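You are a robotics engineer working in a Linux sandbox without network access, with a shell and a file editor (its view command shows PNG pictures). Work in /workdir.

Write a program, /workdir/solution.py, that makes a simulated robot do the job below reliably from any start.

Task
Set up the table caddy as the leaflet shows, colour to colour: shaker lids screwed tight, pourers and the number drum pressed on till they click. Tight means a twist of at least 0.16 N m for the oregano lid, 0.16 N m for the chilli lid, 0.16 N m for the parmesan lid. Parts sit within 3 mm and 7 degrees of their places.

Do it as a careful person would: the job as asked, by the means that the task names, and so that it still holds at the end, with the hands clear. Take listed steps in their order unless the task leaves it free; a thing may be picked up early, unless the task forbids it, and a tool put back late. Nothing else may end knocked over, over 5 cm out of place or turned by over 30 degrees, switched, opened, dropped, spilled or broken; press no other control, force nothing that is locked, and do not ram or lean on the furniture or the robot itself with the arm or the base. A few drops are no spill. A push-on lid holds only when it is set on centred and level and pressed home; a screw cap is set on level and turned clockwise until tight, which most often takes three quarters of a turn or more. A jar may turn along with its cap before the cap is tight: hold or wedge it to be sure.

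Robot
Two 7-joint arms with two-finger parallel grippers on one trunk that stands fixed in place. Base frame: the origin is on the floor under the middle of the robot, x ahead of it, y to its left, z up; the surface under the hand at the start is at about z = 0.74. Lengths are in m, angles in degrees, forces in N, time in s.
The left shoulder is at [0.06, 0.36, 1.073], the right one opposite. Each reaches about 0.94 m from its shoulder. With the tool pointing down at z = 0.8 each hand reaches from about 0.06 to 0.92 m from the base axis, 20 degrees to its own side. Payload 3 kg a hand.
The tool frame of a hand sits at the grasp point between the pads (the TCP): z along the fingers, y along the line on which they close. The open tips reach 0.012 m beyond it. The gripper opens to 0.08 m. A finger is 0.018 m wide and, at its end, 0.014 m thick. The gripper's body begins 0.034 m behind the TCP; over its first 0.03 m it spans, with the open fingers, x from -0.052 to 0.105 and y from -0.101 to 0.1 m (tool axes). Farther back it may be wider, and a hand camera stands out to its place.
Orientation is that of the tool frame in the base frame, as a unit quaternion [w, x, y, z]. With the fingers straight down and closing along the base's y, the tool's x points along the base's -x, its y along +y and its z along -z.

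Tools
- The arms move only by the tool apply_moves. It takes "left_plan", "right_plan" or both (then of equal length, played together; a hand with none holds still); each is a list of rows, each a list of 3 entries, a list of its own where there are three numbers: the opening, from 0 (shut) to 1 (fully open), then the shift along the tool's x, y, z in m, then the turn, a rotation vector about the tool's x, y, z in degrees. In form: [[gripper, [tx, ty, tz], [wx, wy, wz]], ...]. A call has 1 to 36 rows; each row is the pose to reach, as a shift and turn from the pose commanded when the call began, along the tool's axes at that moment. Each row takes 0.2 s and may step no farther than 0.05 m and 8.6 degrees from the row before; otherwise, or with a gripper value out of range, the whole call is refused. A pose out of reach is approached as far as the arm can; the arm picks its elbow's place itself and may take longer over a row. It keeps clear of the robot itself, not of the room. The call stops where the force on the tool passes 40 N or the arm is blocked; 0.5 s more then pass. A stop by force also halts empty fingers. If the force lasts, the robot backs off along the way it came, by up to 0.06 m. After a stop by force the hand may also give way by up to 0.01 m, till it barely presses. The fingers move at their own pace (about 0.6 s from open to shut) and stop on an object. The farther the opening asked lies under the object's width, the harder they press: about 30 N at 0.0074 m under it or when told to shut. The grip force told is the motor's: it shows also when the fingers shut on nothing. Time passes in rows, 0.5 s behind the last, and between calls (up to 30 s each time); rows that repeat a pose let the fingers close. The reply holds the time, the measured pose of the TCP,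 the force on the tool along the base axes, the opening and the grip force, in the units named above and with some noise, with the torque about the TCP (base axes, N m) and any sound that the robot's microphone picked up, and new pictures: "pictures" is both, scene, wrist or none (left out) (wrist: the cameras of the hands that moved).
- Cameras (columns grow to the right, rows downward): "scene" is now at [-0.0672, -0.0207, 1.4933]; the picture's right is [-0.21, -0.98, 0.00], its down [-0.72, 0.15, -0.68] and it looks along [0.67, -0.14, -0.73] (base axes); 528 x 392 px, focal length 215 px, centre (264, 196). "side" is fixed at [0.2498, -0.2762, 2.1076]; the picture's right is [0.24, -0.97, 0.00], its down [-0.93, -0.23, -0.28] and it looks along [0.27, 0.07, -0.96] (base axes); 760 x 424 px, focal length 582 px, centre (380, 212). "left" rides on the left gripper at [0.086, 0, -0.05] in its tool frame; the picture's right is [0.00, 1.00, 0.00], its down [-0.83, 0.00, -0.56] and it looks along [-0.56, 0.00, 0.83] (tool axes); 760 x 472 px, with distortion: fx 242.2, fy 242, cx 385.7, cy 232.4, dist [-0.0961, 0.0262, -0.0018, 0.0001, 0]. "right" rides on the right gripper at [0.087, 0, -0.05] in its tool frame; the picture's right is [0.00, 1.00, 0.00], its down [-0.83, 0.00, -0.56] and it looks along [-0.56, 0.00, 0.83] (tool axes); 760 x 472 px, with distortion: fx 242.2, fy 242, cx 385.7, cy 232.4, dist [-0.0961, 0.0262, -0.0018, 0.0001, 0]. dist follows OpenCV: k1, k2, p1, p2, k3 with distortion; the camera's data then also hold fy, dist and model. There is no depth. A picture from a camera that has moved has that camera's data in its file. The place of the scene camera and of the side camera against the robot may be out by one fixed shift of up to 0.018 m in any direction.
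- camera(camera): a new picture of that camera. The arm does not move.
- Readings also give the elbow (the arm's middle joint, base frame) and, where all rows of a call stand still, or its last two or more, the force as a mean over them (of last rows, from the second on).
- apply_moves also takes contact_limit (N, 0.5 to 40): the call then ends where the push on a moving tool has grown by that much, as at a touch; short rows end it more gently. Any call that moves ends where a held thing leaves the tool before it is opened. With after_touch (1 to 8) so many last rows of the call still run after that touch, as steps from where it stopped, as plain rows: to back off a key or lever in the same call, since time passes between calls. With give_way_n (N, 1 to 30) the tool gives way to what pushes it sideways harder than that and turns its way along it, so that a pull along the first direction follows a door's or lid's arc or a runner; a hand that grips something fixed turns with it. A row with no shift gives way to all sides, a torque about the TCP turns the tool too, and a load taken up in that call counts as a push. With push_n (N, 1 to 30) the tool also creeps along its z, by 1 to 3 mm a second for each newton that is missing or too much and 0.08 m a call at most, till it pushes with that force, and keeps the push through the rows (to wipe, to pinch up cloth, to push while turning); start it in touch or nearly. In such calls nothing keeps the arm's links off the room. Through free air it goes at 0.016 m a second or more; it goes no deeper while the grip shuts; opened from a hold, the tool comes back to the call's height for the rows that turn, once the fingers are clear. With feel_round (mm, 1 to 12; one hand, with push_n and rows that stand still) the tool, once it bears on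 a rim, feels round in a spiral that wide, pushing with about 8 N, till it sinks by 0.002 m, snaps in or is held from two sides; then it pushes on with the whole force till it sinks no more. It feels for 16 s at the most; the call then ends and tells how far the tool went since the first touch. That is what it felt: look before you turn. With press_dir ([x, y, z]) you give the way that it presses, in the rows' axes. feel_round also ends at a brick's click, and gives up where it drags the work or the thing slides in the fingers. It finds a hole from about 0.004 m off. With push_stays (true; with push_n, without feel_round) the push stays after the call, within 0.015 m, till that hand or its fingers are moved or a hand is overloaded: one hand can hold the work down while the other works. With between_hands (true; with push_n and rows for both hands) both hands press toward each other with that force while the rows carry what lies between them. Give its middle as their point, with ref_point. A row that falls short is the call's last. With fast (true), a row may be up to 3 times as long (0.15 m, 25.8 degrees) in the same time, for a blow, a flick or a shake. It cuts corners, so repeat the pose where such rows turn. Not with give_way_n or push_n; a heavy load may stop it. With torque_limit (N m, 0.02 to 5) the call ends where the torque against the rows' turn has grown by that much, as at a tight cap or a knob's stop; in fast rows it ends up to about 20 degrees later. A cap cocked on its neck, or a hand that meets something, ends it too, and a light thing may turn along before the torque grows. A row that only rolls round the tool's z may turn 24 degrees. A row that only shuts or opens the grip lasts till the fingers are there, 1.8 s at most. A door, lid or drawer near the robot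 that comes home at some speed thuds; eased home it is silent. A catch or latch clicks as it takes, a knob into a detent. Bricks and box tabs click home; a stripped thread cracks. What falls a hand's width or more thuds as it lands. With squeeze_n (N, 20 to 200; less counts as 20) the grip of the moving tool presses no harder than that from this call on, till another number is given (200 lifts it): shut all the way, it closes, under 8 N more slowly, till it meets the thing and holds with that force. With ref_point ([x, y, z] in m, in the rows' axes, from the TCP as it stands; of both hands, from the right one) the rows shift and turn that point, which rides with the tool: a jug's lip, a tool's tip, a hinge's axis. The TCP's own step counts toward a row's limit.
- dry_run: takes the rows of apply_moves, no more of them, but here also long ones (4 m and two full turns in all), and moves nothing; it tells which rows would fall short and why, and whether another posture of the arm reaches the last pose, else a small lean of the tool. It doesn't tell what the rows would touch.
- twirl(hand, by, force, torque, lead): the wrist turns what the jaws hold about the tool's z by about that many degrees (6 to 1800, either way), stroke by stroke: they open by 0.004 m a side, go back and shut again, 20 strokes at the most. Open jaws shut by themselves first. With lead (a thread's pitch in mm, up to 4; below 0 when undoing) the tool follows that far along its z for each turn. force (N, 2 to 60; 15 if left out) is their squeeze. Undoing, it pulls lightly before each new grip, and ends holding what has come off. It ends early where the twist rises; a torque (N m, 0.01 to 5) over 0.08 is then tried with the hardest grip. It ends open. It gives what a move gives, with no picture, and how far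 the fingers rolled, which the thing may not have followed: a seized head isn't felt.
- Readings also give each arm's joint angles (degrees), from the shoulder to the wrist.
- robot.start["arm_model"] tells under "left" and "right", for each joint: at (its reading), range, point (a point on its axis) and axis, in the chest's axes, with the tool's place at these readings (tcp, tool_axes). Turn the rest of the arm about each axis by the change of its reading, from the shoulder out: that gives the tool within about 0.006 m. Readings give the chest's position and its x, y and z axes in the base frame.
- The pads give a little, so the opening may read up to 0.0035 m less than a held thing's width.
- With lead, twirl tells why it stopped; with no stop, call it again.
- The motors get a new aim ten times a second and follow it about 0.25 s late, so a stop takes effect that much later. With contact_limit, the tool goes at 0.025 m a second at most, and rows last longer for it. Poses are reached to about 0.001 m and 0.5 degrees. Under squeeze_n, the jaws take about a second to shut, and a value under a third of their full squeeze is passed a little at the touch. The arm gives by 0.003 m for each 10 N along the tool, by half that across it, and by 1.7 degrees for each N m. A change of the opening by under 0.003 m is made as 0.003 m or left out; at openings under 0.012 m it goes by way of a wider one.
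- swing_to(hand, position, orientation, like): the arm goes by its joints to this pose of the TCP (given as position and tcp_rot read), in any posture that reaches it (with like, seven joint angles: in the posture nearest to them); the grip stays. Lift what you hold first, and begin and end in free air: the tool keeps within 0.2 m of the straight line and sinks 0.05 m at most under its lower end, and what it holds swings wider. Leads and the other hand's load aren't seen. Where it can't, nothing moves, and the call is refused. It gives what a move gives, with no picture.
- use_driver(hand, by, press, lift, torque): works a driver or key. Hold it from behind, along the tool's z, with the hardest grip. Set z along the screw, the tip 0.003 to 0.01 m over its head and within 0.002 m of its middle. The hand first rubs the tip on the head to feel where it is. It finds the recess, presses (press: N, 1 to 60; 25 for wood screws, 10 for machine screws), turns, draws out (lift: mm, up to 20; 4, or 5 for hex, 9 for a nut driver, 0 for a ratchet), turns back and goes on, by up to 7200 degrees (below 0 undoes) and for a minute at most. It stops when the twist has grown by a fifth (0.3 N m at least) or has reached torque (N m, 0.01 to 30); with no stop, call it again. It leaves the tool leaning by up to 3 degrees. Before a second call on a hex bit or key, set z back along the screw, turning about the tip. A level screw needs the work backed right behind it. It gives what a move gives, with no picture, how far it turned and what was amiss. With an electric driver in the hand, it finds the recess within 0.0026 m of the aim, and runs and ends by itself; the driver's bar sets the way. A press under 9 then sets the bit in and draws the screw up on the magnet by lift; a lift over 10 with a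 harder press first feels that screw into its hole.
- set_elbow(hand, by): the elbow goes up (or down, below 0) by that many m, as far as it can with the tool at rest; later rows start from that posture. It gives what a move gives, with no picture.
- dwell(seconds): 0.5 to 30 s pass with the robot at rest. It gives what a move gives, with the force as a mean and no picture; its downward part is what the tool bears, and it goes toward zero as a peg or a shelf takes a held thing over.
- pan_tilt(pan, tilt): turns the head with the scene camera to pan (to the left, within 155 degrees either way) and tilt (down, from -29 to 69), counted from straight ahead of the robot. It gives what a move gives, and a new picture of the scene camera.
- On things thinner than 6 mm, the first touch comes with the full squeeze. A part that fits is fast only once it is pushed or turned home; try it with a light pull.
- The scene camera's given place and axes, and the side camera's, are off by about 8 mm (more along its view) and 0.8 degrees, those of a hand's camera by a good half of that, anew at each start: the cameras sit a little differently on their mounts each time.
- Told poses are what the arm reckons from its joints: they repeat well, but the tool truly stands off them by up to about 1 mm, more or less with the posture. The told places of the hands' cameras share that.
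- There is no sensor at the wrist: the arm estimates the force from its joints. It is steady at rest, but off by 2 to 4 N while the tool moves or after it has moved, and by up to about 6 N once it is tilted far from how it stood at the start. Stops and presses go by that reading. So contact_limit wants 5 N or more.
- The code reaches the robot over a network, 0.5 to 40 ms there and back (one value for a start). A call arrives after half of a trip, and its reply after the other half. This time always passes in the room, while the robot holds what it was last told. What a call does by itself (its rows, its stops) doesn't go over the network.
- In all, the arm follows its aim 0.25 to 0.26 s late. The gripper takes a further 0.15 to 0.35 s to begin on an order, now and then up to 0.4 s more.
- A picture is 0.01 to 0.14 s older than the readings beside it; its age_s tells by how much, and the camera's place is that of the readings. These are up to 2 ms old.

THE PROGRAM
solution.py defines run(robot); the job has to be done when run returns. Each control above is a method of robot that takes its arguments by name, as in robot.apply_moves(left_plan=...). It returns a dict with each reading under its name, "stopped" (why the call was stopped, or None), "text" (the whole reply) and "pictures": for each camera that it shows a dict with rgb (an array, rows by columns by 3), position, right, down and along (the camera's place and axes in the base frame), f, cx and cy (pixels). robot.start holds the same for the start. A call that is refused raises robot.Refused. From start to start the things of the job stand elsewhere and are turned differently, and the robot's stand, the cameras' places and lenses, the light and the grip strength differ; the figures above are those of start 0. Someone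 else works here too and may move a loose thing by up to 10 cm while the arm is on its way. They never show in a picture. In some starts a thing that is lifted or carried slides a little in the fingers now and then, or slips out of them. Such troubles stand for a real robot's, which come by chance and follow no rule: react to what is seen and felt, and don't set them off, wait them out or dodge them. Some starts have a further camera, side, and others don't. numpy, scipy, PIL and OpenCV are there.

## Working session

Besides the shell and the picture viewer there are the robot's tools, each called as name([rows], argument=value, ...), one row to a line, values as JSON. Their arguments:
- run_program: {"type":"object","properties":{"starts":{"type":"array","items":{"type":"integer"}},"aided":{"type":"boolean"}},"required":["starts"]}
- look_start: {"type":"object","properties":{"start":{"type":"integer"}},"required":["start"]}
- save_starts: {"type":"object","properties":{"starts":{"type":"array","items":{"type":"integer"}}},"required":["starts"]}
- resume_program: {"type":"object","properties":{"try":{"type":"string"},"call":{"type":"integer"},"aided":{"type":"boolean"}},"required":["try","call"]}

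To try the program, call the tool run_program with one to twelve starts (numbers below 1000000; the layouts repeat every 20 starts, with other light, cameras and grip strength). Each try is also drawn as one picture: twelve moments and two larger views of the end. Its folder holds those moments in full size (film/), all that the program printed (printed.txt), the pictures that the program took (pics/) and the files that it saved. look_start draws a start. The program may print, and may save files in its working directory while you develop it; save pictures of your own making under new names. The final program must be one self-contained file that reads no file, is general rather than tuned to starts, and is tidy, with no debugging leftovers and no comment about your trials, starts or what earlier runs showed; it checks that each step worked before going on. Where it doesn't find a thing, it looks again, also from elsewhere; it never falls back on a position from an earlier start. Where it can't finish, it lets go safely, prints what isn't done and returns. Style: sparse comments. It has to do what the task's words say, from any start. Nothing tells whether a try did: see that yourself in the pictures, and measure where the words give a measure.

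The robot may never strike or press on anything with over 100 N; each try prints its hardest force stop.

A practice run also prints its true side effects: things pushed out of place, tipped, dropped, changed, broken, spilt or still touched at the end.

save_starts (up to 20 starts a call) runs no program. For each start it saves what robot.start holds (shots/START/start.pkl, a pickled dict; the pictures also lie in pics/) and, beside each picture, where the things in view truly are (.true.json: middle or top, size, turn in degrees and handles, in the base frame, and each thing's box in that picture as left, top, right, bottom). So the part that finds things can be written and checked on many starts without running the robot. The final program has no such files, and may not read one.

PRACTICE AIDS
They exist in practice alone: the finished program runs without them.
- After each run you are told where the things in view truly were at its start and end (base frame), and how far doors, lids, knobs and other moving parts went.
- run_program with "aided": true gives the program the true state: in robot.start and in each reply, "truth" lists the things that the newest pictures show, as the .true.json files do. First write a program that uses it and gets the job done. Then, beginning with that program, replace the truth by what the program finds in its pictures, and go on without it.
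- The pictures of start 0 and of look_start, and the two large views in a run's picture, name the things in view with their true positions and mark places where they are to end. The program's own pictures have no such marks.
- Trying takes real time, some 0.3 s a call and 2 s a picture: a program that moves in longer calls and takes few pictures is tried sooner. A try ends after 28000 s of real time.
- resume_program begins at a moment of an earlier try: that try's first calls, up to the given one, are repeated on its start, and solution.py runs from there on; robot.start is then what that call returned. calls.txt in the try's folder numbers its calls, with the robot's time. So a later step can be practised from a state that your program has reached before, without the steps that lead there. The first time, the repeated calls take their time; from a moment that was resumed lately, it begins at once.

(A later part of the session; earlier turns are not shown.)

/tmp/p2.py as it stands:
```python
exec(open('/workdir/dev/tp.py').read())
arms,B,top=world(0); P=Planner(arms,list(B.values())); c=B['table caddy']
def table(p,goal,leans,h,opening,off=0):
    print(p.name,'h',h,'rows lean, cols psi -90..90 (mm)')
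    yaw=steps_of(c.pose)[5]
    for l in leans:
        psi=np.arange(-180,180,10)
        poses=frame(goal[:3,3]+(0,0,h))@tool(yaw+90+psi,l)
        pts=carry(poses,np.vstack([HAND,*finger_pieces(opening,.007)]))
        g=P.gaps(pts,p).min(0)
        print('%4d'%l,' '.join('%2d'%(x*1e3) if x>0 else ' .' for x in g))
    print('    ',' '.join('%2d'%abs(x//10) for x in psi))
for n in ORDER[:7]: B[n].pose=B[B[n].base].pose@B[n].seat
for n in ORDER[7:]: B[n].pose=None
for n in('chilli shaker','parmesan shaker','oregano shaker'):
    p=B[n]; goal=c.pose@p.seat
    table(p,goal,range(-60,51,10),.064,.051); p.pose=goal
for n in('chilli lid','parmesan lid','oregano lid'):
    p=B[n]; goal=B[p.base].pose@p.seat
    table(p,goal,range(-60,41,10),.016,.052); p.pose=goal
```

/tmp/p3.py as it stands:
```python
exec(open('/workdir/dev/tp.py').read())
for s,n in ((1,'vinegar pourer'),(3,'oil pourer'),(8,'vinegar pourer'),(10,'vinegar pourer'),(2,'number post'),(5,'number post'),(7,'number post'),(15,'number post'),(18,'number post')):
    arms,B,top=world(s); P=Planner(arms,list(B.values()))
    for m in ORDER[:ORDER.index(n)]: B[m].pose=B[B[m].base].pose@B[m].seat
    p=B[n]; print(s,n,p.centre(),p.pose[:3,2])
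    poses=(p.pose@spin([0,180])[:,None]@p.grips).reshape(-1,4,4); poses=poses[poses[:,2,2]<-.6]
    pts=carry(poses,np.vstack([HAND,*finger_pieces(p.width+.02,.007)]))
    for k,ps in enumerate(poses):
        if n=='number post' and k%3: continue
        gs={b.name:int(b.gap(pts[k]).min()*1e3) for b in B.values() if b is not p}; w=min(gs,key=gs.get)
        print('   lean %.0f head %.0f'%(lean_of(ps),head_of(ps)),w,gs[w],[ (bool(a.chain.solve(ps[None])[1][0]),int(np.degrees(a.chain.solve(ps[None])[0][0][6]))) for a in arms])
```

```bash
cd /workdir && cat src/p2.py
```

```text
# ---------------------------------------------------------------- vision

GRID, EDGE_WEIGHT = 0.005, 0.15
TABLE_COLOUR = np.array([0.87, 1, 1.11])
HUES = {"red": (2, 12, 0.3), "wood": (28, 11, 0.25), "yellow": (50, 9, 0.35),
        "green": (135, 35, 0.18), "blue": (219, 14, 0.33), "purple": (292, 28, 0.25)}
TINTS = [*HUES, "white", "table", "filled", "light"]


def classify(rgb, balance):
    """How well each colour fits each tint, from 0 to 1."""
    even = (rgb * balance + 4).astype(np.float32)
    hue, colourful, _ = np.moveaxis(cv2.cvtColor(even.reshape(1, -1, 3), cv2.COLOR_RGB2HSV).reshape(even.shape), -1, 0)
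    fit = {name: ramp(abs((hue - middle + 180) % 360 - 180), width * 1.3, width * 0.7) * ramp(colourful, least, least + 0.15)
           for name, (middle, width, least) in HUES.items()}
    cool = np.log(even[..., 2] / even[..., 0])
    level = ramp(abs(np.log(even[..., 1] ** 2 / even[..., 0] / even[..., 2]) - 0.03), 0.2, 0.1)
    burnt = ramp(rgb.max(-1), 244, 252) * ramp(colourful, 0.35, 0.25)
    table = ramp(cool, 0.09, 0.19) * ramp(cool, 0.5, 0.4) * level
    white = ramp(cool, 0.19, 0.09) * ramp(cool, -0.4, -0.25) * level
    fit["table"] = np.maximum(table, 0.6 * burnt)
    fit["white"] = white * (1 - burnt) + np.minimum(white + 0.1, 0.5) * burnt
    fit["filled"] = (1 - table) * (1 - 0.5 * burnt)
    fit["light"] = np.log(even[..., 0]) / np.log(300)
    return np.stack([fit[name] for name in TINTS])


class Camera:
    """A wrist camera: its lens, its mount on the hand and its colour cast."""

    def __init__(self, picture, hand):
        self.focal = np.array([picture["f"], picture.get("fy", picture["f"])], np.float32)
        self.middle = np.array([picture["cx"], picture["cy"]], np.float32)
        self.bend = np.array(picture.get("dist", np.zeros(5)), np.float32)
        self.mount = inverse(hand) @ self.told(picture)
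        self.told_mount = self.mount.copy()
        self.balance = self.palette = None

    @staticmethod
    def told(picture):
        axes = Rotation.from_matrix(np.array([picture["right"], picture["down"], picture["along"]]).T)
        return frame(picture["position"], axes.as_rotvec(degrees=True))

    def pixels(self, local):
        depth = np.maximum(local[..., 2], 0.1 * abs(local[..., :2]).max(-1) + 1e-6)
        x, y = local[..., 0] / depth, local[..., 1] / depth
        k1, k2, p1, p2, k3 = self.bend
        r = np.minimum(x * x + y * y, 6)
        gain = 1 + r * (k1 + r * (k2 + r * k3))
        bent = [x * gain + 2 * p1 * x * y + p2 * (r + 2 * x * x), y * gain + p1 * (r + 2 * y * y) + 2 * p2 * x * y]
        return np.stack(bent, -1) * self.focal + self.middle

    def balance_on_table(self, views):
        grid = np.stack(np.meshgrid(np.arange(0.45, 0.8, 0.005), np.arange(-0.45, 0.4, 0.005), [TABLE]), -1)
        colours = []
        for view in views:
            row, column, inside = view.lookup(grid.reshape(-1, 3))
            colours.append(view.rgb[row[inside], column[inside]])
        colours = np.vstack(colours).astype(float)
        colours = colours[(colours.max(1) < 245) & (colours[:, 1] > 60) & (colours[:, 2] > 0.9 * colours[:, 0])]
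        self.balance = TABLE_COLOUR / np.median(colours / colours[:, 1:2], 0)
        cube = np.stack(np.meshgrid(*[np.arange(64) * 4 + 1.5] * 3, indexing="ij"), -1).reshape(-1, 3)
        self.palette = (255 * classify(cube, self.balance)).astype(np.uint8)


class View:
    """One wrist picture, with the pose and the opening of the hand that took it."""

    def __init__(self, camera, picture, position, opening):
        self.camera, self.opening, self.rgb = camera, opening, np.ascontiguousarray(picture["rgb"])
        self.hand = camera.told(picture) @ inverse(camera.told_mount)
        self.hand[:3, 3] = position
        coarse = (cv2.GaussianBlur(self.rgb, (3, 3), 0.7) >> 2).astype(np.int32)
        self.shades = coarse[..., 0] << 12 | coarse[..., 1] << 6 | coarse[..., 2]
        self.clear = np.ones(self.shades.shape, np.uint8)

    @property
    def pose(self):
        return self.hand @ self.camera.mount

    def project(self, points):
        return self.camera.pixels(carry(inverse(self.pose).astype(points.dtype), points))

    def lookup(self, points):
        """Row and column of each point, and whether it is in plain sight."""
        pixels = np.rint(self.project(points)).astype(np.int32)
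        row, column = (np.clip(pixels[..., 1 - k], 0, self.shades.shape[k] - 1) for k in (0, 1))
        return row, column, (row == pixels[..., 1]) & (column == pixels[..., 0]) & (self.clear[row, column] > 0)

    def tint(self, points, tints):
        row, column, seen = self.lookup(points)
        return self.camera.palette[tints, self.shades[row, column]] / np.float32(255), seen

    def hide(self, bodies):
        """Masks out the hand and the given bodies."""
        self.clear[:] = 0
        self.clear[4:-4, 4:-4] = 1
        front = PALM[0][PALM[0][:, 2] > -0.035]
        fingers = finger_pieces(self.opening, 0.01)
        pieces = fingers + [np.vstack([part, part * (1, 1, 2)]) for part in (front[abs(front[:, 1] - y) < 0.03] for y in np.arange(-0.08, 0.09, 0.04))]
        outlines = [self.project(carry(self.hand, piece)) for piece in pieces]
        for body in bodies:
            local = carry(inverse(self.pose) @ body.pose, body.corners)
            if local[:, 2].max() > 0.02:
                outlines.append(self.camera.pixels(local[local[:, 2] > 0]))
        for outline in outlines:
            hull = cv2.convexHull(np.rint(outline).astype(np.int32))
            cv2.fillConvexPoly(self.clear, hull, 0)
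            cv2.polylines(self.clear, [hull], True, 0, 5)


class Matcher:
    """Rates poses of a body by how well the pictures show its tints there."""

    def __init__(self, body, views, rest=None):
        marks = body.marks() + ([body.surround(rest)] if rest is not None else [])
        self.body, self.views = body, views
        self.tints = np.concatenate([[TINTS.index(tint)] * len(points) for tint, points, _ in marks])
        self.points, self.normals = (np.vstack([mark[k] for mark in marks]).astype(np.float32) for k in (1, 2))
        groups = (self.tints[:, None] == np.unique(self.tints)).astype(np.float32)
        self.groups = groups / groups.sum(0)

    def rate(self, poses):
        """Scores from 0 to 1, and how much of the body is in sight."""
        poses = poses.astype(np.float32)
        points = carry(poses, self.points)
        normals = self.normals @ np.swapaxes(poses[:, :3, :3], 1, 2)
        agree = shown = 0
        for view in self.views:
            ray = view.pose[:3, 3].astype(np.float32) - points
            distance = np.sqrt((ray * ray).sum(-1))
            value, seen = view.tint(points, self.tints)
            weight = seen * np.maximum((ray * normals).sum(-1) / distance - 0.1, 0) * np.minimum(0.3 / distance, 1.5) ** 2
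            agree, shown = agree + (weight * value) @ self.groups, shown + weight @ self.groups
        fits = (agree + 0.4 * 0.015) / (shown + 0.015)
        return np.exp(np.log(fits + 0.01).mean(1)), shown.mean(1)

    def search(self, pose, shift, turn, rounds=4, count=200):
        """Cross-entropy search over shifts on the table and turns about the vertical."""
        pivot = frame(carry(pose, self.body.heart)[0])
        middle, spread = np.zeros(6), np.array([shift, shift, 0, 0, 0, turn])
        for _ in range(rounds):
            tries = np.vstack([middle, middle + spread * RANDOM.standard_normal((count, 6))])
            poses = pivot @ frame(tries[:, :3], tries[:, 3:]) @ inverse(pivot) @ pose
            scores = self.rate(poses)[0]
            best = np.argsort(-scores)[:count // 12]
            middle, spread = tries[best[0]], 0.2 * spread + 0.7 * tries[best].std(0)
        return poses[best[0]]

    def settle(self, pose):
        """Fits a resting pose to the edges. The score then counts both tints and edges."""
        turning = 4 if self.body.turns or tilt_of(pose) > 45 else 0
        pivot = frame(carry(pose, self.body.heart)[0])
        fit = align(self.body, pose, self.views, (0.004, 0.004, 0, 0, 0, turning), pivot, reaches=(6, 3))
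        return self.rate(fit.pose[None])[0][0] * (0.5 + 0.5 * (fit.close + 5) / (fit.traced + 10)), fit.pose


def plane(height, centre=(0.65, -0.05), reach=(0.5, 0.75)):
    xs, ys = (np.arange(c - r, c + r, GRID) for c, r in zip(centre, reach))
    return np.stack(np.meshgrid(xs, ys, [height], indexing="ij"), -1)[:, :, 0].astype(np.float32)


def evidence(views, grid, tint):
    """How strongly the views agree on the tint at each point of the grid."""
    agree = shown = 0
    for view in views:
        value, seen = view.tint(grid, TINTS.index(tint))
        weight = seen / ((grid - view.pose[:3, 3]) ** 2).sum(-1)
        agree, shown = agree + weight * value, shown + weight
    return agree / (shown + 2)


def table_top(views):
    """The outline of the table top."""
    grid = plane(TABLE)
    bare = (gaussian_filter(evidence(views, grid, "table"), 2) > 0.5).astype(np.uint8)
    _, labels, stats, _ = cv2.connectedComponentsWithStats(bare)
    return cv2.convexHull(grid[labels == 1 + stats[1:, cv2.CC_STAT_AREA].argmax()][:, :2].copy())


def inside(outline, spot):
    return cv2.pointPolygonTest(outline, (float(spot[0]), float(spot[1])), True)


def find(body, views, others, lying, table, **area):
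    """The best pose of the body at rest on the table, and its score."""
    for view in views:
        view.hide(others)
    rest = body.stance(lying)
    grid = plane(carry(rest, body.heart)[0, 2], **area)
    on_top = np.zeros(grid.shape[:2], np.uint8)
    cv2.fillConvexPoly(on_top, np.rint((table[:, 0, ::-1] - grid[0, 0, 1::-1]) / GRID).astype(np.int32), 1)
    strength = gaussian_filter(on_top * evidence(views, grid, body.key.side), max(2, body.radius / 0.01))
    peaks = np.argwhere((strength == maximum_filter(strength, 7)) & (strength > 0.05))
    spots = [grid[i, j] * (1, 1, 0) for i, j in sorted(peaks, key=lambda peak: -strength[tuple(peak)])]
    spots = [spot for spot in spots if all(other.gap(spot + (0, 0, TABLE + 0.008))[0] > 0.005 for other in others)]
    headings = np.arange(0, 180 if body.turns == 2 else 360, 10) if lying or body.turns else np.zeros(1)
    spread = max(0.012, body.radius / 4) * np.array([1, 1, 0]) if not lying else np.array([body.height / 4, 0.005, 0])
    found = [(0, None)]
    for spot in spots[:8]:
        near = sorted(views, key=lambda view: np.linalg.norm(view.pose[:3, 3] - spot - (0, 0, TABLE))
                      + 0.2 * (not view.lookup(spot[None] + (0, 0, TABLE + 0.03))[2][0]))[:6]
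        matcher = Matcher(body, near, rest)
        shifts = spread * RANDOM.standard_normal((len(headings), 400 // len(headings) + 10, 3))
        poses = frame(spot) @ spin(headings)[:, None] @ frame(shifts) @ rest
        scores = matcher.rate(poses.reshape(-1, 4, 4))[0].reshape(poses.shape[:2])
        best = scores.max(1)
        tops = np.flatnonzero(best == maximum_filter(best, 9, mode="wrap"))
        for k in sorted(tops, key=lambda k: -best[k])[:3]:
            if best[k] > max(0.25, 0.6 * max(score for score, _ in found)):
                start = poses[k, scores[k].argmax()]
                found.append(matcher.settle(matcher.search(start, spread[0] / 2, 10 * (len(headings) > 1), count=80)))
    return max(found, key=lambda item: item[0])


def trace(body, pose, view, reach):
    """Finds the body's outline within reach pixels: model points, edge pixels and edge normals."""
    pieces = list(body.outline(carry(inverse(pose), view.pose[:3, 3])[0]))
    tints = np.concatenate([np.full(len(piece[1]), TINTS.index(piece[0])) for piece in pieces])
    points, tangents, outward = (np.vstack([piece[k] for piece in pieces]) for k in (1, 2, 3))
    pixels, ahead, beyond = (view.project(carry(pose, points + 1e-4 * way)) for way in (0, tangents, outward))
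    along = unit(ahead - pixels)
    across = along[:, ::-1] * (1, -1)
    across *= np.sign(((beyond - pixels) * across).sum(1))[:, None]
    seen = view.lookup(carry(pose, points))[2]
    if not seen.any():
        return points[seen], pixels[seen], across[seen], 0
    tints, points, pixels, along, across = (item[seen] for item in (tints, points, pixels, along, across))

    offsets = np.arange(-reach - 4, reach + 4.1, 0.5)
    line = pixels[:, None] + offsets[:, None] * across[:, None]
    colours = sum(cv2.remap(view.rgb, (line + k * along[:, None]).astype(np.float32), None, cv2.INTER_LINEAR,
                            borderMode=cv2.BORDER_REPLICATE).astype(np.float32) for k in (-1, 0, 1)) / 3
    index = np.arange(len(points))
    fall = -gaussian_filter1d(classify(colours, view.camera.balance)[tints, index], 2, axis=1, order=1)
    fall /= np.where(tints == TINTS.index("light"), 0.002, 0.05)[:, None]
    rough = (np.minimum(fall, 3 + fall / 10) * (1 - 0.4 * (offsets / (reach + 4)) ** 2))[:, 8:-8].argmax(1) + 8

    # The colour change itself places the edge more exactly than the tint does.
    change = colours[index, rough + 5] - colours[index, rough - 5]
    slope = gaussian_filter1d((colours * unit(change)[:, None]).sum(2), 1.6, axis=1, order=1)
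    window = rough[:, None] + np.arange(-4, 5)
    peak = window[index, slope[index[:, None], window].argmax(1)]
    left, top, right = (slope[index, peak + k] for k in (-1, 0, 1))
    offset = offsets[peak] + 0.25 * (left - right) / np.minimum(left - 2 * top + right, -1e-6)
    good = (fall[index, rough] > 1) & (top >= np.maximum(left, right)) & (top > 1) & (abs(offset) < reach)
    return points[good], (pixels + offset[:, None] * across)[good], across[good], len(points)


Fit = namedtuple("Fit", "pose traced close share")


def align(body, pose, views, sigma, pivot=None, reaches=(6, 3, 2), mount=None):
    """Fits a pose to the edges in the views. sigma: how far it may be off, along and about pivot's axes.

    With mount, the same six figures for the camera's place on the hand, which is then corrected too.
    """
    pivot = frame(pose[:3, 3]) if pivot is None else pivot
    camera, first_mount = views[0].camera, views[0].camera.mount
    sigma = np.r_[sigma, np.zeros(6) if mount is None else mount]
    free = np.flatnonzero(sigma)

    def placed(state):
        step = np.zeros(12)
        step[free] = state * sigma[free]
        if mount is not None:
            camera.mount = first_mount @ frame(step[6:9], step[9:])
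        return pivot @ frame(step[:3], step[3:6]) @ inverse(pivot) @ pose

    def misses(state):
        now = placed(state)
        return np.concatenate([((view.project(carry(now, points)) - pixels) * across).sum(1)
                               for view, (points, pixels, across, _) in zip(views, edges)])

    state = np.zeros(len(free))
    for reach in reaches:
        now = placed(state)
        edges = [trace(body, now, view, reach) for view in views]
        miss = misses(state)
        slopes = np.stack([(misses(state + 1e-3 * way) - miss) / 1e-3 for way in np.eye(len(free))], 1)
        step = np.zeros(len(free))
        for scale in np.geomspace(reach, max(0.4, reach / 6), 6):
            weight = EDGE_WEIGHT / (1 + ((miss + slopes @ step) / scale) ** 2) ** 2
            normal = slopes.T @ (weight[:, None] * slopes) + np.eye(len(free))
            step = -np.linalg.solve(normal, slopes.T @ (weight * miss) + state)
        state = state + step
    close = int((abs(misses(state)) < 1).sum())
    traced = sum(edge[3] for edge in edges)
    return Fit(placed(state), traced, close, close / max(1, traced))
```

```bash
cd /workdir && cat src/p3.py
```

```text
# ---------------------------------------------------------------- arms

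HOME = np.radians([20, -10, 0, 125, 0, 65, 20])
FULL_OPENING = 0.08
Station = namedtuple("Station", "pose joints")


class Trouble(Exception):
    """A step didn't work."""


def angle_about(axes, start, end):
    across = (np.cross(start, end) * axes).sum(-1)
    return np.arctan2(across, (start * end).sum(-1) - (start * axes).sum(-1) * (end * axes).sum(-1))


def line(start, end, step=0.045, turn=8):
    """Rows that lead straight from one pose to another."""
    change = steps_of(inverse(start) @ end)
    count = int(max(1, np.ceil(max(np.linalg.norm(change[:3]) / step, np.linalg.norm(change[3:]) / turn))))
    rows = np.arange(1, count + 1)[:, None] / count * change
    return list(start @ frame(rows[:, :3], rows[:, 3:]))


class Chain:
    """The kinematics of one arm, for many postures at once; joint angles are in radians."""

    def __init__(self, start, side):
        model, chest = start["arm_model"][side], np.array(start["chest position"])
        self.zero, self.limits = np.radians(model["at"]), np.radians(model["range"])
        self.limits[3, 0] = np.radians(30)  # the elbow is straight here
        self.points, self.axes = model["point"] + chest, unit(np.array(model["axis"]))
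        self.cross = np.array([np.cross(np.eye(3), axis) for axis in self.axes])
        self.tcp = frame(model["tcp"] + chest, Rotation.from_matrix(np.array(model["tool_axes"]).T).as_rotvec(degrees=True))

    def forward(self, joints):
        """The poses of the TCP, and a point on each joint's axis with its direction."""
        pose = np.tile(np.eye(4), (len(joints), 1, 1))
        points, axes = [], []
        for point, axis, cross, angle in zip(self.points, self.axes, self.cross, (joints - self.zero).T[..., None, None]):
            points.append(pose[:, :3, :3] @ point + pose[:, :3, 3])
            axes.append(pose[:, :3, :3] @ axis)
            pose[:, :3, :3] = pose[:, :3, :3] @ (np.eye(3) + np.sin(angle) * cross + (1 - np.cos(angle)) * (cross @ cross))
            pose[:, :3, 3] = points[-1] - pose[:, :3, :3] @ point
        return pose @ self.tcp, np.stack(points, 1), np.stack(axes, 1)

    def links(self, joints):
        """Centres of balls that cover the arm from the shoulder to the flange."""
        pose, points, _ = self.forward(joints)
        stops = [points[:, 1], points[:, 3], points[:, 5], points[:, 6], pose[:, :3, 3] - 0.18 * pose[:, :3, 2]]
        return np.concatenate([np.linspace(a, b, count + 1, axis=1)[:, 1:]
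                               for a, b, count in zip(stops, stops[1:], (4, 7, 2, 1))], 1)

    def guess(self, poses):
        joints = np.tile(HOME, (len(poses), 1))
        now, points, axes = self.forward(joints)
        wrist = poses[:, :3, 3] - 0.2 * poses[:, :3, 2]
        joints[:, 0] += angle_about(axes[:, 0], now[:, :3, 3] - points[:, 0], wrist - points[:, 0])
        now, _, axes = self.forward(joints)
        middle = self.limits[6].mean()
        roll = joints[:, 6] + angle_about(axes[:, 6], now[:, :3, 1], poses[:, :3, 1])
        joints[:, 6] = middle + (roll - middle + np.pi) % (2 * np.pi) - np.pi
        return joints

    def solve(self, poses, joints=None, rounds=20):
        """The postures nearest to the given ones that reach the poses, and whether they do."""
        low, high = self.limits[:, 0] + 0.05, self.limits[:, 1] - 0.05
        joints = np.clip(self.guess(poses) if joints is None else joints, low, high)
        for _ in range(rounds):
            now, points, axes = self.forward(joints)
            twist = np.cross(now[:, :3, :3], poses[:, :3, :3], axis=1).sum(2)
            error = np.hstack([poses[:, :3, 3] - now[:, :3, 3], 0.15 * twist])
            if abs(error).max(initial=0) < 1e-4:
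                break
            slopes = np.concatenate([np.cross(axes, now[:, None, :3, 3] - points), 0.3 * axes], 2)
            for _ in range(2):
                normal = np.swapaxes(slopes, 1, 2) @ slopes + 2e-4 * np.eye(6)
                change = (slopes @ np.linalg.solve(normal, error[..., None]))[..., 0]
                slopes = slopes * ~((joints <= low) & (change < 0) | (joints >= high) & (change > 0))[..., None]
            joints = np.clip(joints + change / np.maximum(1, abs(change).max(1, keepdims=True) / 0.4), low, high)
        return joints, (abs(error).max(1) < 5e-4) & ((now[:, :3, :3] * poses[:, :3, :3]).sum((1, 2)) > 2)

    def strain(self, joints):
        """A cost that grows as joints near their limits."""
        margin = np.degrees(np.minimum(joints - self.limits[:, 0], self.limits[:, 1] - joints))
        return 2 * (ramp(margin, 30, 0) ** 2).sum(-1)


class Arm:
    """One arm, with the pose it was last sent to (aim) and the part it holds (load, at grasp in the tool frame)."""

    def __init__(self, robot, side):
        self.robot, self.side = robot, side
        self.sign = 1 if side == "left" else -1
        self.chain = Chain(robot.start, side)
        self.note(robot.start)
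        self.aim, self.opening = self.pose, FULL_OPENING
        self.camera = Camera(robot.start["pictures"][side], self.pose)
        self.load = self.grasp = self.seen = None
        rest = frame((0.3, 0.48 * self.sign, 1.12)) @ tool(0, 0)
        self.rest = Station(rest, self.chain.solve(rest[None])[0][0])

    def note(self, reply):
        w, x, y, z = reply[self.side + "_tcp_rot"]
        self.pose = frame(reply[self.side + "_position"], Rotation.from_quat([x, y, z, w]).as_rotvec(degrees=True))
        self.joints = np.radians(reply[self.side + "_joint angles"])
        self.width = reply[self.side + "_gripper_width"]
        self.force = np.array(reply.get(self.side + "_mean force", reply[self.side + "_contact_force"]))
        self.text, self.stopped = reply.get("text", ""), reply.get("stopped")
        self.clicked = any("heard" in row and ("snap" in row or "click" in row) for row in self.text.splitlines())

    def follow(self, poses, opening=None, **options):
        """Plays the poses as rows. Tells whether it got through them."""
        self.opening = self.opening if opening is None else min(opening, FULL_OPENING)
        for first in range(0, len(poses), 36):
            batch = poses[first:first + 36]
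            steps = [steps_of(inverse(self.aim) @ pose).round(6).tolist() for pose in batch]
            rows = [[self.opening / FULL_OPENING, step[:3], step[3:]] for step in steps]
            self.note(self.robot.apply_moves(**{self.side + "_plan": rows}, **options))
            if self.stopped or "out of reach" in self.text:
                self.aim = self.pose
                return False
            self.aim = batch[-1]
        return True

    def move(self, pose, opening=None, step=0.045, hold=1, **options):
        """Moves straight to a pose in free air."""
        if not self.follow(line(self.aim, pose, step) + [pose] * hold, opening, **options):
            raise Trouble(f"the {self.side} arm was held up: {self.stopped}")
        slack = steps_of(inverse(pose) @ self.pose)
        if hold and (np.linalg.norm(slack[:3]) > 0.0012 or np.linalg.norm(slack[3:]) > 0.4):
            self.aim = self.pose

    def set_fingers(self, opening):
        self.follow([self.aim], opening)

    def swing(self, station):
        x, y, z, w = Rotation.from_matrix(station.pose[:3, :3]).as_quat()
        try:
            self.note(self.robot.swing_to(hand=self.side, position=station.pose[:3, 3].tolist(), orientation=[w, x, y, z],
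                                          like=np.degrees(station.joints).tolist()))
        except self.robot.Refused as refusal:
            raise Trouble(f"the {self.side} arm can't go there: {refusal}") from None
        self.aim = self.pose if self.stopped else station.pose
        if self.stopped:
            raise Trouble(f"the {self.side} arm was held up: {self.stopped}")

    def look(self):
        picture = self.robot.camera(camera=self.side)["pictures"][self.side]
        return View(self.camera, picture, self.pose[:3, 3], self.width)


# ---------------------------------------------------------------- planning

Plan = namedtuple("Plan", "cost arm start end")
PICK_PLAY, RELEASE_PLAY, TIP_OPENING = 0.014, 0.005, 0.029
IN_THE_WAY, RELAY_COST = 25, 4


def hand_points(opening):
    return np.vstack([HAND, *finger_pieces(opening, 0.007)]).astype(np.float32)


class Planner:
    """Chooses grips, postures and routes that keep clear of the known bodies."""

    def __init__(self, arms, bodies):
        self.arms, self.bodies = arms, bodies

    def gaps(self, points, skip=(), far=0.03):
        """For each body that comes within far of them, its distance to each set of points."""
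        points = points.astype(np.float32)
        low, high = points.min((0, 1)) - far, points.max((0, 1)) + far
        gaps = {}
        for body in self.bodies.values():
            if body.pose is not None and body not in skip:
                corners = carry(body.pose, body.corners)
                least, most = corners.min(0), corners.max(0)
                if (least < high).all() and (most > low).all():
                    near = points[..., 2] < most[2] + far
                    for k in (0, 1):
                        near &= abs(points[..., k] - (least[k] + most[k]) / 2) < (most[k] - least[k]) / 2 + far
                    gap = np.full(near.shape, far, np.float32)
                    gap[near] = body.gap(points[near])
                    gaps[body] = gap.min(1)
        return gaps

    def least_gap(self, points, skip=(), far=0.03):
        return np.min([np.full(len(points), far), *self.gaps(points, skip, far).values()], 0)

    def crowding(self, poses, opening, part):
        """A cost that grows as the hand nears things other than the part; endless where it hits a fixed one."""
        points = carry(poses.astype(np.float32), hand_points(opening))
        hand, fingers = points[:, :len(HAND)], points[:, len(HAND):]
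        base = self.bodies[part.base] if part and part.base != "table caddy" else None
        gaps, finger_gaps = self.gaps(hand, [part]), self.gaps(fingers, [part, base])
        headroom = hand[..., 2].min(1) - TABLE
        costs = np.where((headroom < 0.003) | (fingers[..., 2].min(1) < TABLE), np.inf, 4 * ramp(headroom, 0.012, 0) ** 3)
        for body in {**gaps, **finger_gaps}:
            gap = np.minimum(gaps.get(body, 1), 1.5 * finger_gaps.get(body, 1) + 0.002)
            loose = isinstance(body, Part) and not body.placed
            costs += np.where(gap > 0.002 + 0.002 * loose, 5 * ramp(gap, 0.02, 0) ** 3, IN_THE_WAY if loose else np.inf)
        return costs

    def in_the_way(self, pose, opening, part):
        gaps = self.gaps(carry(pose[None], hand_points(opening)), [part])
        return [body for body, gap in gaps.items() if gap[0] < 0.001 and isinstance(body, Part) and not body.placed]

    def arm_gap(self, arm, joints):
        """The room that the arm's links leave to the things, the table's sides and the other arm at rest."""
        links = arm.chain.links(joints)
        other = next(one for one in self.arms if one is not arm)
        theirs = np.vstack([other.chain.links(other.rest.joints[None])[0], carry(other.rest.pose, HAND[::25])])
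        apart = np.linalg.norm(links[:, :, None] - theirs, axis=-1).min((1, 2)) - 0.17
        return np.min([self.least_gap(links, [arm.load], 0.12) - 0.06, links[..., 2].min(1) - TABLE - 0.07,
                       0.72 - abs(links[..., 1]).max(1), apart], 0)

    def postures(self, arm, poses, costs):
        """Adds the cost of reaching each pose from above to its cost, and gives the postures."""
        costs, joints = costs.copy(), np.zeros((len(poses), 7))
        wrists = poses[:, :3, 3] - 0.2 * poses[:, :3, 2]
        open_ = np.isfinite(costs) & (np.linalg.norm(wrists - arm.chain.points[1], axis=1) < 0.83)
        costs[~open_] = np.inf
        if open_.any():
            joints[open_], reached = arm.chain.solve(poses[open_])
            raised, lifted = arm.chain.solve(up(0.1) @ poses[open_], joints[open_], 8)
            gap = self.arm_gap(arm, joints[open_])
            effort = np.maximum(arm.chain.strain(joints[open_]), arm.chain.strain(raised)) + 3 * ramp(gap, 0.04, 0) ** 2
            costs[open_] += np.where(reached & lifted & (gap > 0), effort, np.inf)
        return costs, joints

    def holds(self, part, pose, play, grips=None):
        """All ways to have a hand on the part at this pose: for each arm, arrays by grip and by turn of the part."""
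        turns = spin(np.arange(0, 360, 360 / (part.turns or 36)))
        poses = pose @ turns @ (part.grips if grips is None else grips)[:, None]
        flat = poses.reshape(-1, 4, 4)
        level = (abs(flat[:, 2, 1]) < 0.08) & (flat[:, 2, 2] < 0.1)
        costs = np.full(len(flat), np.inf)
        if level.any():
            costs[level] = self.crowding(flat[level], part.width + play, part)
        result = {}
        for arm in self.arms:
            cost, joints = self.postures(arm, flat, costs)
            result[arm] = cost.reshape(poses.shape[:2]), poses, joints.reshape(*poses.shape[:2], 7)
        return result

    def pair(self, part, starts, ends):
        """The plans that take the part from one set of holds to another with one grip, best first."""
        plans = []
        for arm, (grip, grip_cost) in product(self.arms, enumerate(part.grip_costs)):
            (cost_a, poses_a, joints_a), (cost_b, poses_b, joints_b) = ([item[grip] for item in end[arm]] for end in (starts, ends))
            travel = np.linalg.norm(joints_a[:, None] - joints_b, axis=2) + 0.3 * np.linalg.norm(joints_a - arm.joints, axis=1)[:, None]
            total = grip_cost + cost_a[:, None] + cost_b + 0.3 * travel
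            i, j = np.unravel_index(total.argmin(), total.shape)
            if np.isfinite(total[i, j]):
                plans.append(Plan(total[i, j], arm, Station(poses_a[i], joints_a[i]), Station(poses_b[j], joints_b[j])))
        return sorted(plans, key=lambda plan: plan.cost)

    def free_poses(self, part, table, lying, shun=None):
        """Resting poses at roomy spots of the table, the handiest first."""
        spots = plane(TABLE + 0.008, (0.55, 0), (0.22, 0.5))[::4, ::4].reshape(-1, 3)
        spots = spots[[inside(table, spot) > 0.03 + lying * part.height / 2 for spot in spots]]
        room = self.least_gap(spots[:, None], [part], 0.13) - (part.height * 0.6 if lying else part.radius)
        costs = np.linalg.norm(spots - part.centre(), axis=1) + np.hypot(spots[:, 0] - 0.52, spots[:, 1] / 2) - 6 * room
        costs[room < 0.025] = np.inf
        if shun is not None:
            costs[np.linalg.norm(spots[:, :2] - shun[:2], axis=1) < 0.16] = np.inf
        for _ in range(4):
            spot = spots[costs.argmin()]
            if np.isfinite(costs.min()):
                for heading in np.arange(0, 360, 45) if lying or part.turns else [0]:
                    yield frame(spot * (1, 1, 0), (0, 0, heading)) @ part.stance(lying)
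            costs[np.linalg.norm(spots - spot, axis=1) < 0.15] = np.inf

    def routable(self, part, plans):
        """The first plan along which the part can be reached and carried."""
        for plan in plans[:12]:
            if (self.route(plan.arm, Station(plan.arm.pose, plan.arm.joints), plan.start)
                    and self.route(plan.arm, plan.start, plan.end, part, inverse(plan.start.pose) @ part.pose)):
                return plan
        return None

    def transfer(self, part, goal, table, eager=False):
        """The next move of a part, and whether it ends at the goal or at a spot where it is to be gripped anew."""
        starts, ends = self.holds(part, part.pose, PICK_PLAY), self.holds(part, goal, RELEASE_PLAY)
        direct = self.routable(part, self.pair(part, starts, ends))
        floor = sum(min(holds[arm][0].min() for arm in self.arms) for holds in (starts, ends)) + RELAY_COST
        if np.isfinite(floor) and (not direct or not eager and direct.cost > floor + 2):
            relays = []
            for lying in {part.lying, False}:
                for pose in self.free_poses(part, table, lying):
                    middles = self.holds(part, pose, PICK_PLAY)
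                    first, second = self.pair(part, starts, middles), self.pair(part, middles, ends)
                    relays += [plan._replace(cost=plan.cost + second[0].cost + RELAY_COST) for plan in first[:2] if second]
            relay = self.routable(part, sorted(relays, key=lambda plan: plan.cost))
            if relay and (not direct or relay.cost < direct.cost):
                return relay, False
        if not direct:
            raise Trouble("no way to take it to its place")
        return direct, True

    def aside(self, part, table, shun):
        """A move that takes a part away from the spot to be shunned."""
        starts = self.holds(part, part.pose, PICK_PLAY)
        plans = [plan for pose in self.free_poses(part, table, tilt_of(part.pose) > 45, shun)
                 for plan in self.pair(part, starts, self.holds(part, pose, PICK_PLAY))[:2]]
        plan = self.routable(part, sorted(plans, key=lambda plan: plan.cost))
        if not plan or plan.cost > IN_THE_WAY:
            raise Trouble(f"the {part.name} is in the way")
        return plan

    def stroke(self, lid):
        """The best clockwise stroke with both fingertips on top of the lid, as a plan, and its angle."""
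        best = [(np.inf, None, 0)]
        headings = np.arange(0, -360, -5)
        for lean in (-40, -30, -20, -10, 0, 10, 20, 30, 38):
            poses = up(lid.height + tip_depth(lean)) @ frame(lid.pose[:3, 3]) @ tool(headings, lean)
            crowding = self.crowding(up(-0.004) @ poses, TIP_OPENING, lid)
            for arm in self.arms:
                costs, joints = self.postures(arm, poses, crowding)
                jumps = abs(np.roll(joints, -1, 0) - joints).max(1) > 0.35
                for first, count in product(np.flatnonzero(costs < IN_THE_WAY), range(2, 21)):
                    span = (first + np.arange(count + 1)) % len(headings)
                    cost = costs[span].max() + 80 / count + 0.5 * np.linalg.norm(joints[first] - arm.joints)
                    if cost < best[0][0] and not jumps[span[:-1]].any():
                        ends = (Station(poses[k], joints[k]) for k in span[[0, -1]])
                        best[0] = cost, Plan(cost, arm, *ends), 5 * count
        if not best[0][1]:
            raise Trouble("no room to turn it")
        return best[0][1:]

    def passable(self, arm, start, end, load, grasp, slack):
        """Whether the swing from one posture to another keeps clear and keeps the load as upright as it is."""
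        joints = np.linspace(start, end, 1 + int(np.ceil(abs(end - start).max() / 0.06)))
        poses = arm.chain.forward(joints)[0]
        path = poses[:, :3, 3]
        if np.linalg.norm(path - np.linspace(path[0], path[-1], len(path)), axis=1).max() > 0.17:
            return False
        if path[:, 2].min() < min(path[0, 2], path[-1, 2]) - 0.04:
            return False
        points = np.vstack([HAND[::3], *finger_pieces(max(arm.width, load.width if load else 0), 0.012)])
        if load:
            tilts = tilt_of(poses @ grasp)
            if tilts.max() > max(tilts[0], tilts[-1]) + 15:
                return False
            points = np.vstack([points, carry(grasp, load.corners)])
        points = carry(poses, points)
        return min(self.least_gap(points, [load]).min(), points[..., 2].min() - TABLE) > slack and self.arm_gap(arm, joints).min() > 0

    def bridge(self, arm, start, end, load, grasp, slack, splits):
        """Stations for the swings from one station to another, or None."""
        if self.passable(arm, start.joints, end.joints, load, grasp, slack):
            return [end]
        if not splits:
            return None
        joints = (start.joints + end.joints)[None] / 2
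        pose = arm.chain.forward(joints)[0][0]
        if load and max(tilt_of(start.pose @ grasp), tilt_of(end.pose @ grasp)) < 30:
            axis = (pose @ grasp)[:3, 2]
            pose[:3, :3] = Rotation.align_vectors([(0, 0, 1)], [axis])[0].as_matrix() @ pose[:3, :3]
        pose[:3, 3] = (start.pose[:3, 3] + end.pose[:3, 3]) / 2 + (-0.03, 0, 0.03)
        joints, reached = arm.chain.solve(pose[None], joints)
        middle = Station(pose, joints[0])
        first = reached[0] and self.bridge(arm, start, middle, load, grasp, slack, splits - 1)
        second = first and self.bridge(arm, middle, end, load, grasp, slack, splits - 1)
        return second and first + second or None

    def route(self, arm, start, end, load=None, grasp=None, above=0.06):
        """A lift straight up from start, then the stations up to one at least so far above end; or None."""
        for slack, splits, level in product((0.02, 0.007), range(3), np.arange(0.86, 1.15, 0.035)):
            lifts = np.maximum(level - np.array([start.pose[2, 3], end.pose[2, 3]]), (0, above))
            poses = up(lifts) @ np.array([start.pose, end.pose])
            joints, reached = arm.chain.solve(poses, np.array([start.joints, end.joints]))
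            if reached.all() and all(self.passable(arm, one, one, load, grasp, slack) for one in joints):
                stations = self.bridge(arm, *map(Station, poses, joints), load, grasp, slack, splits)
                if stations:
                    return lifts[0], stations
        return None
```

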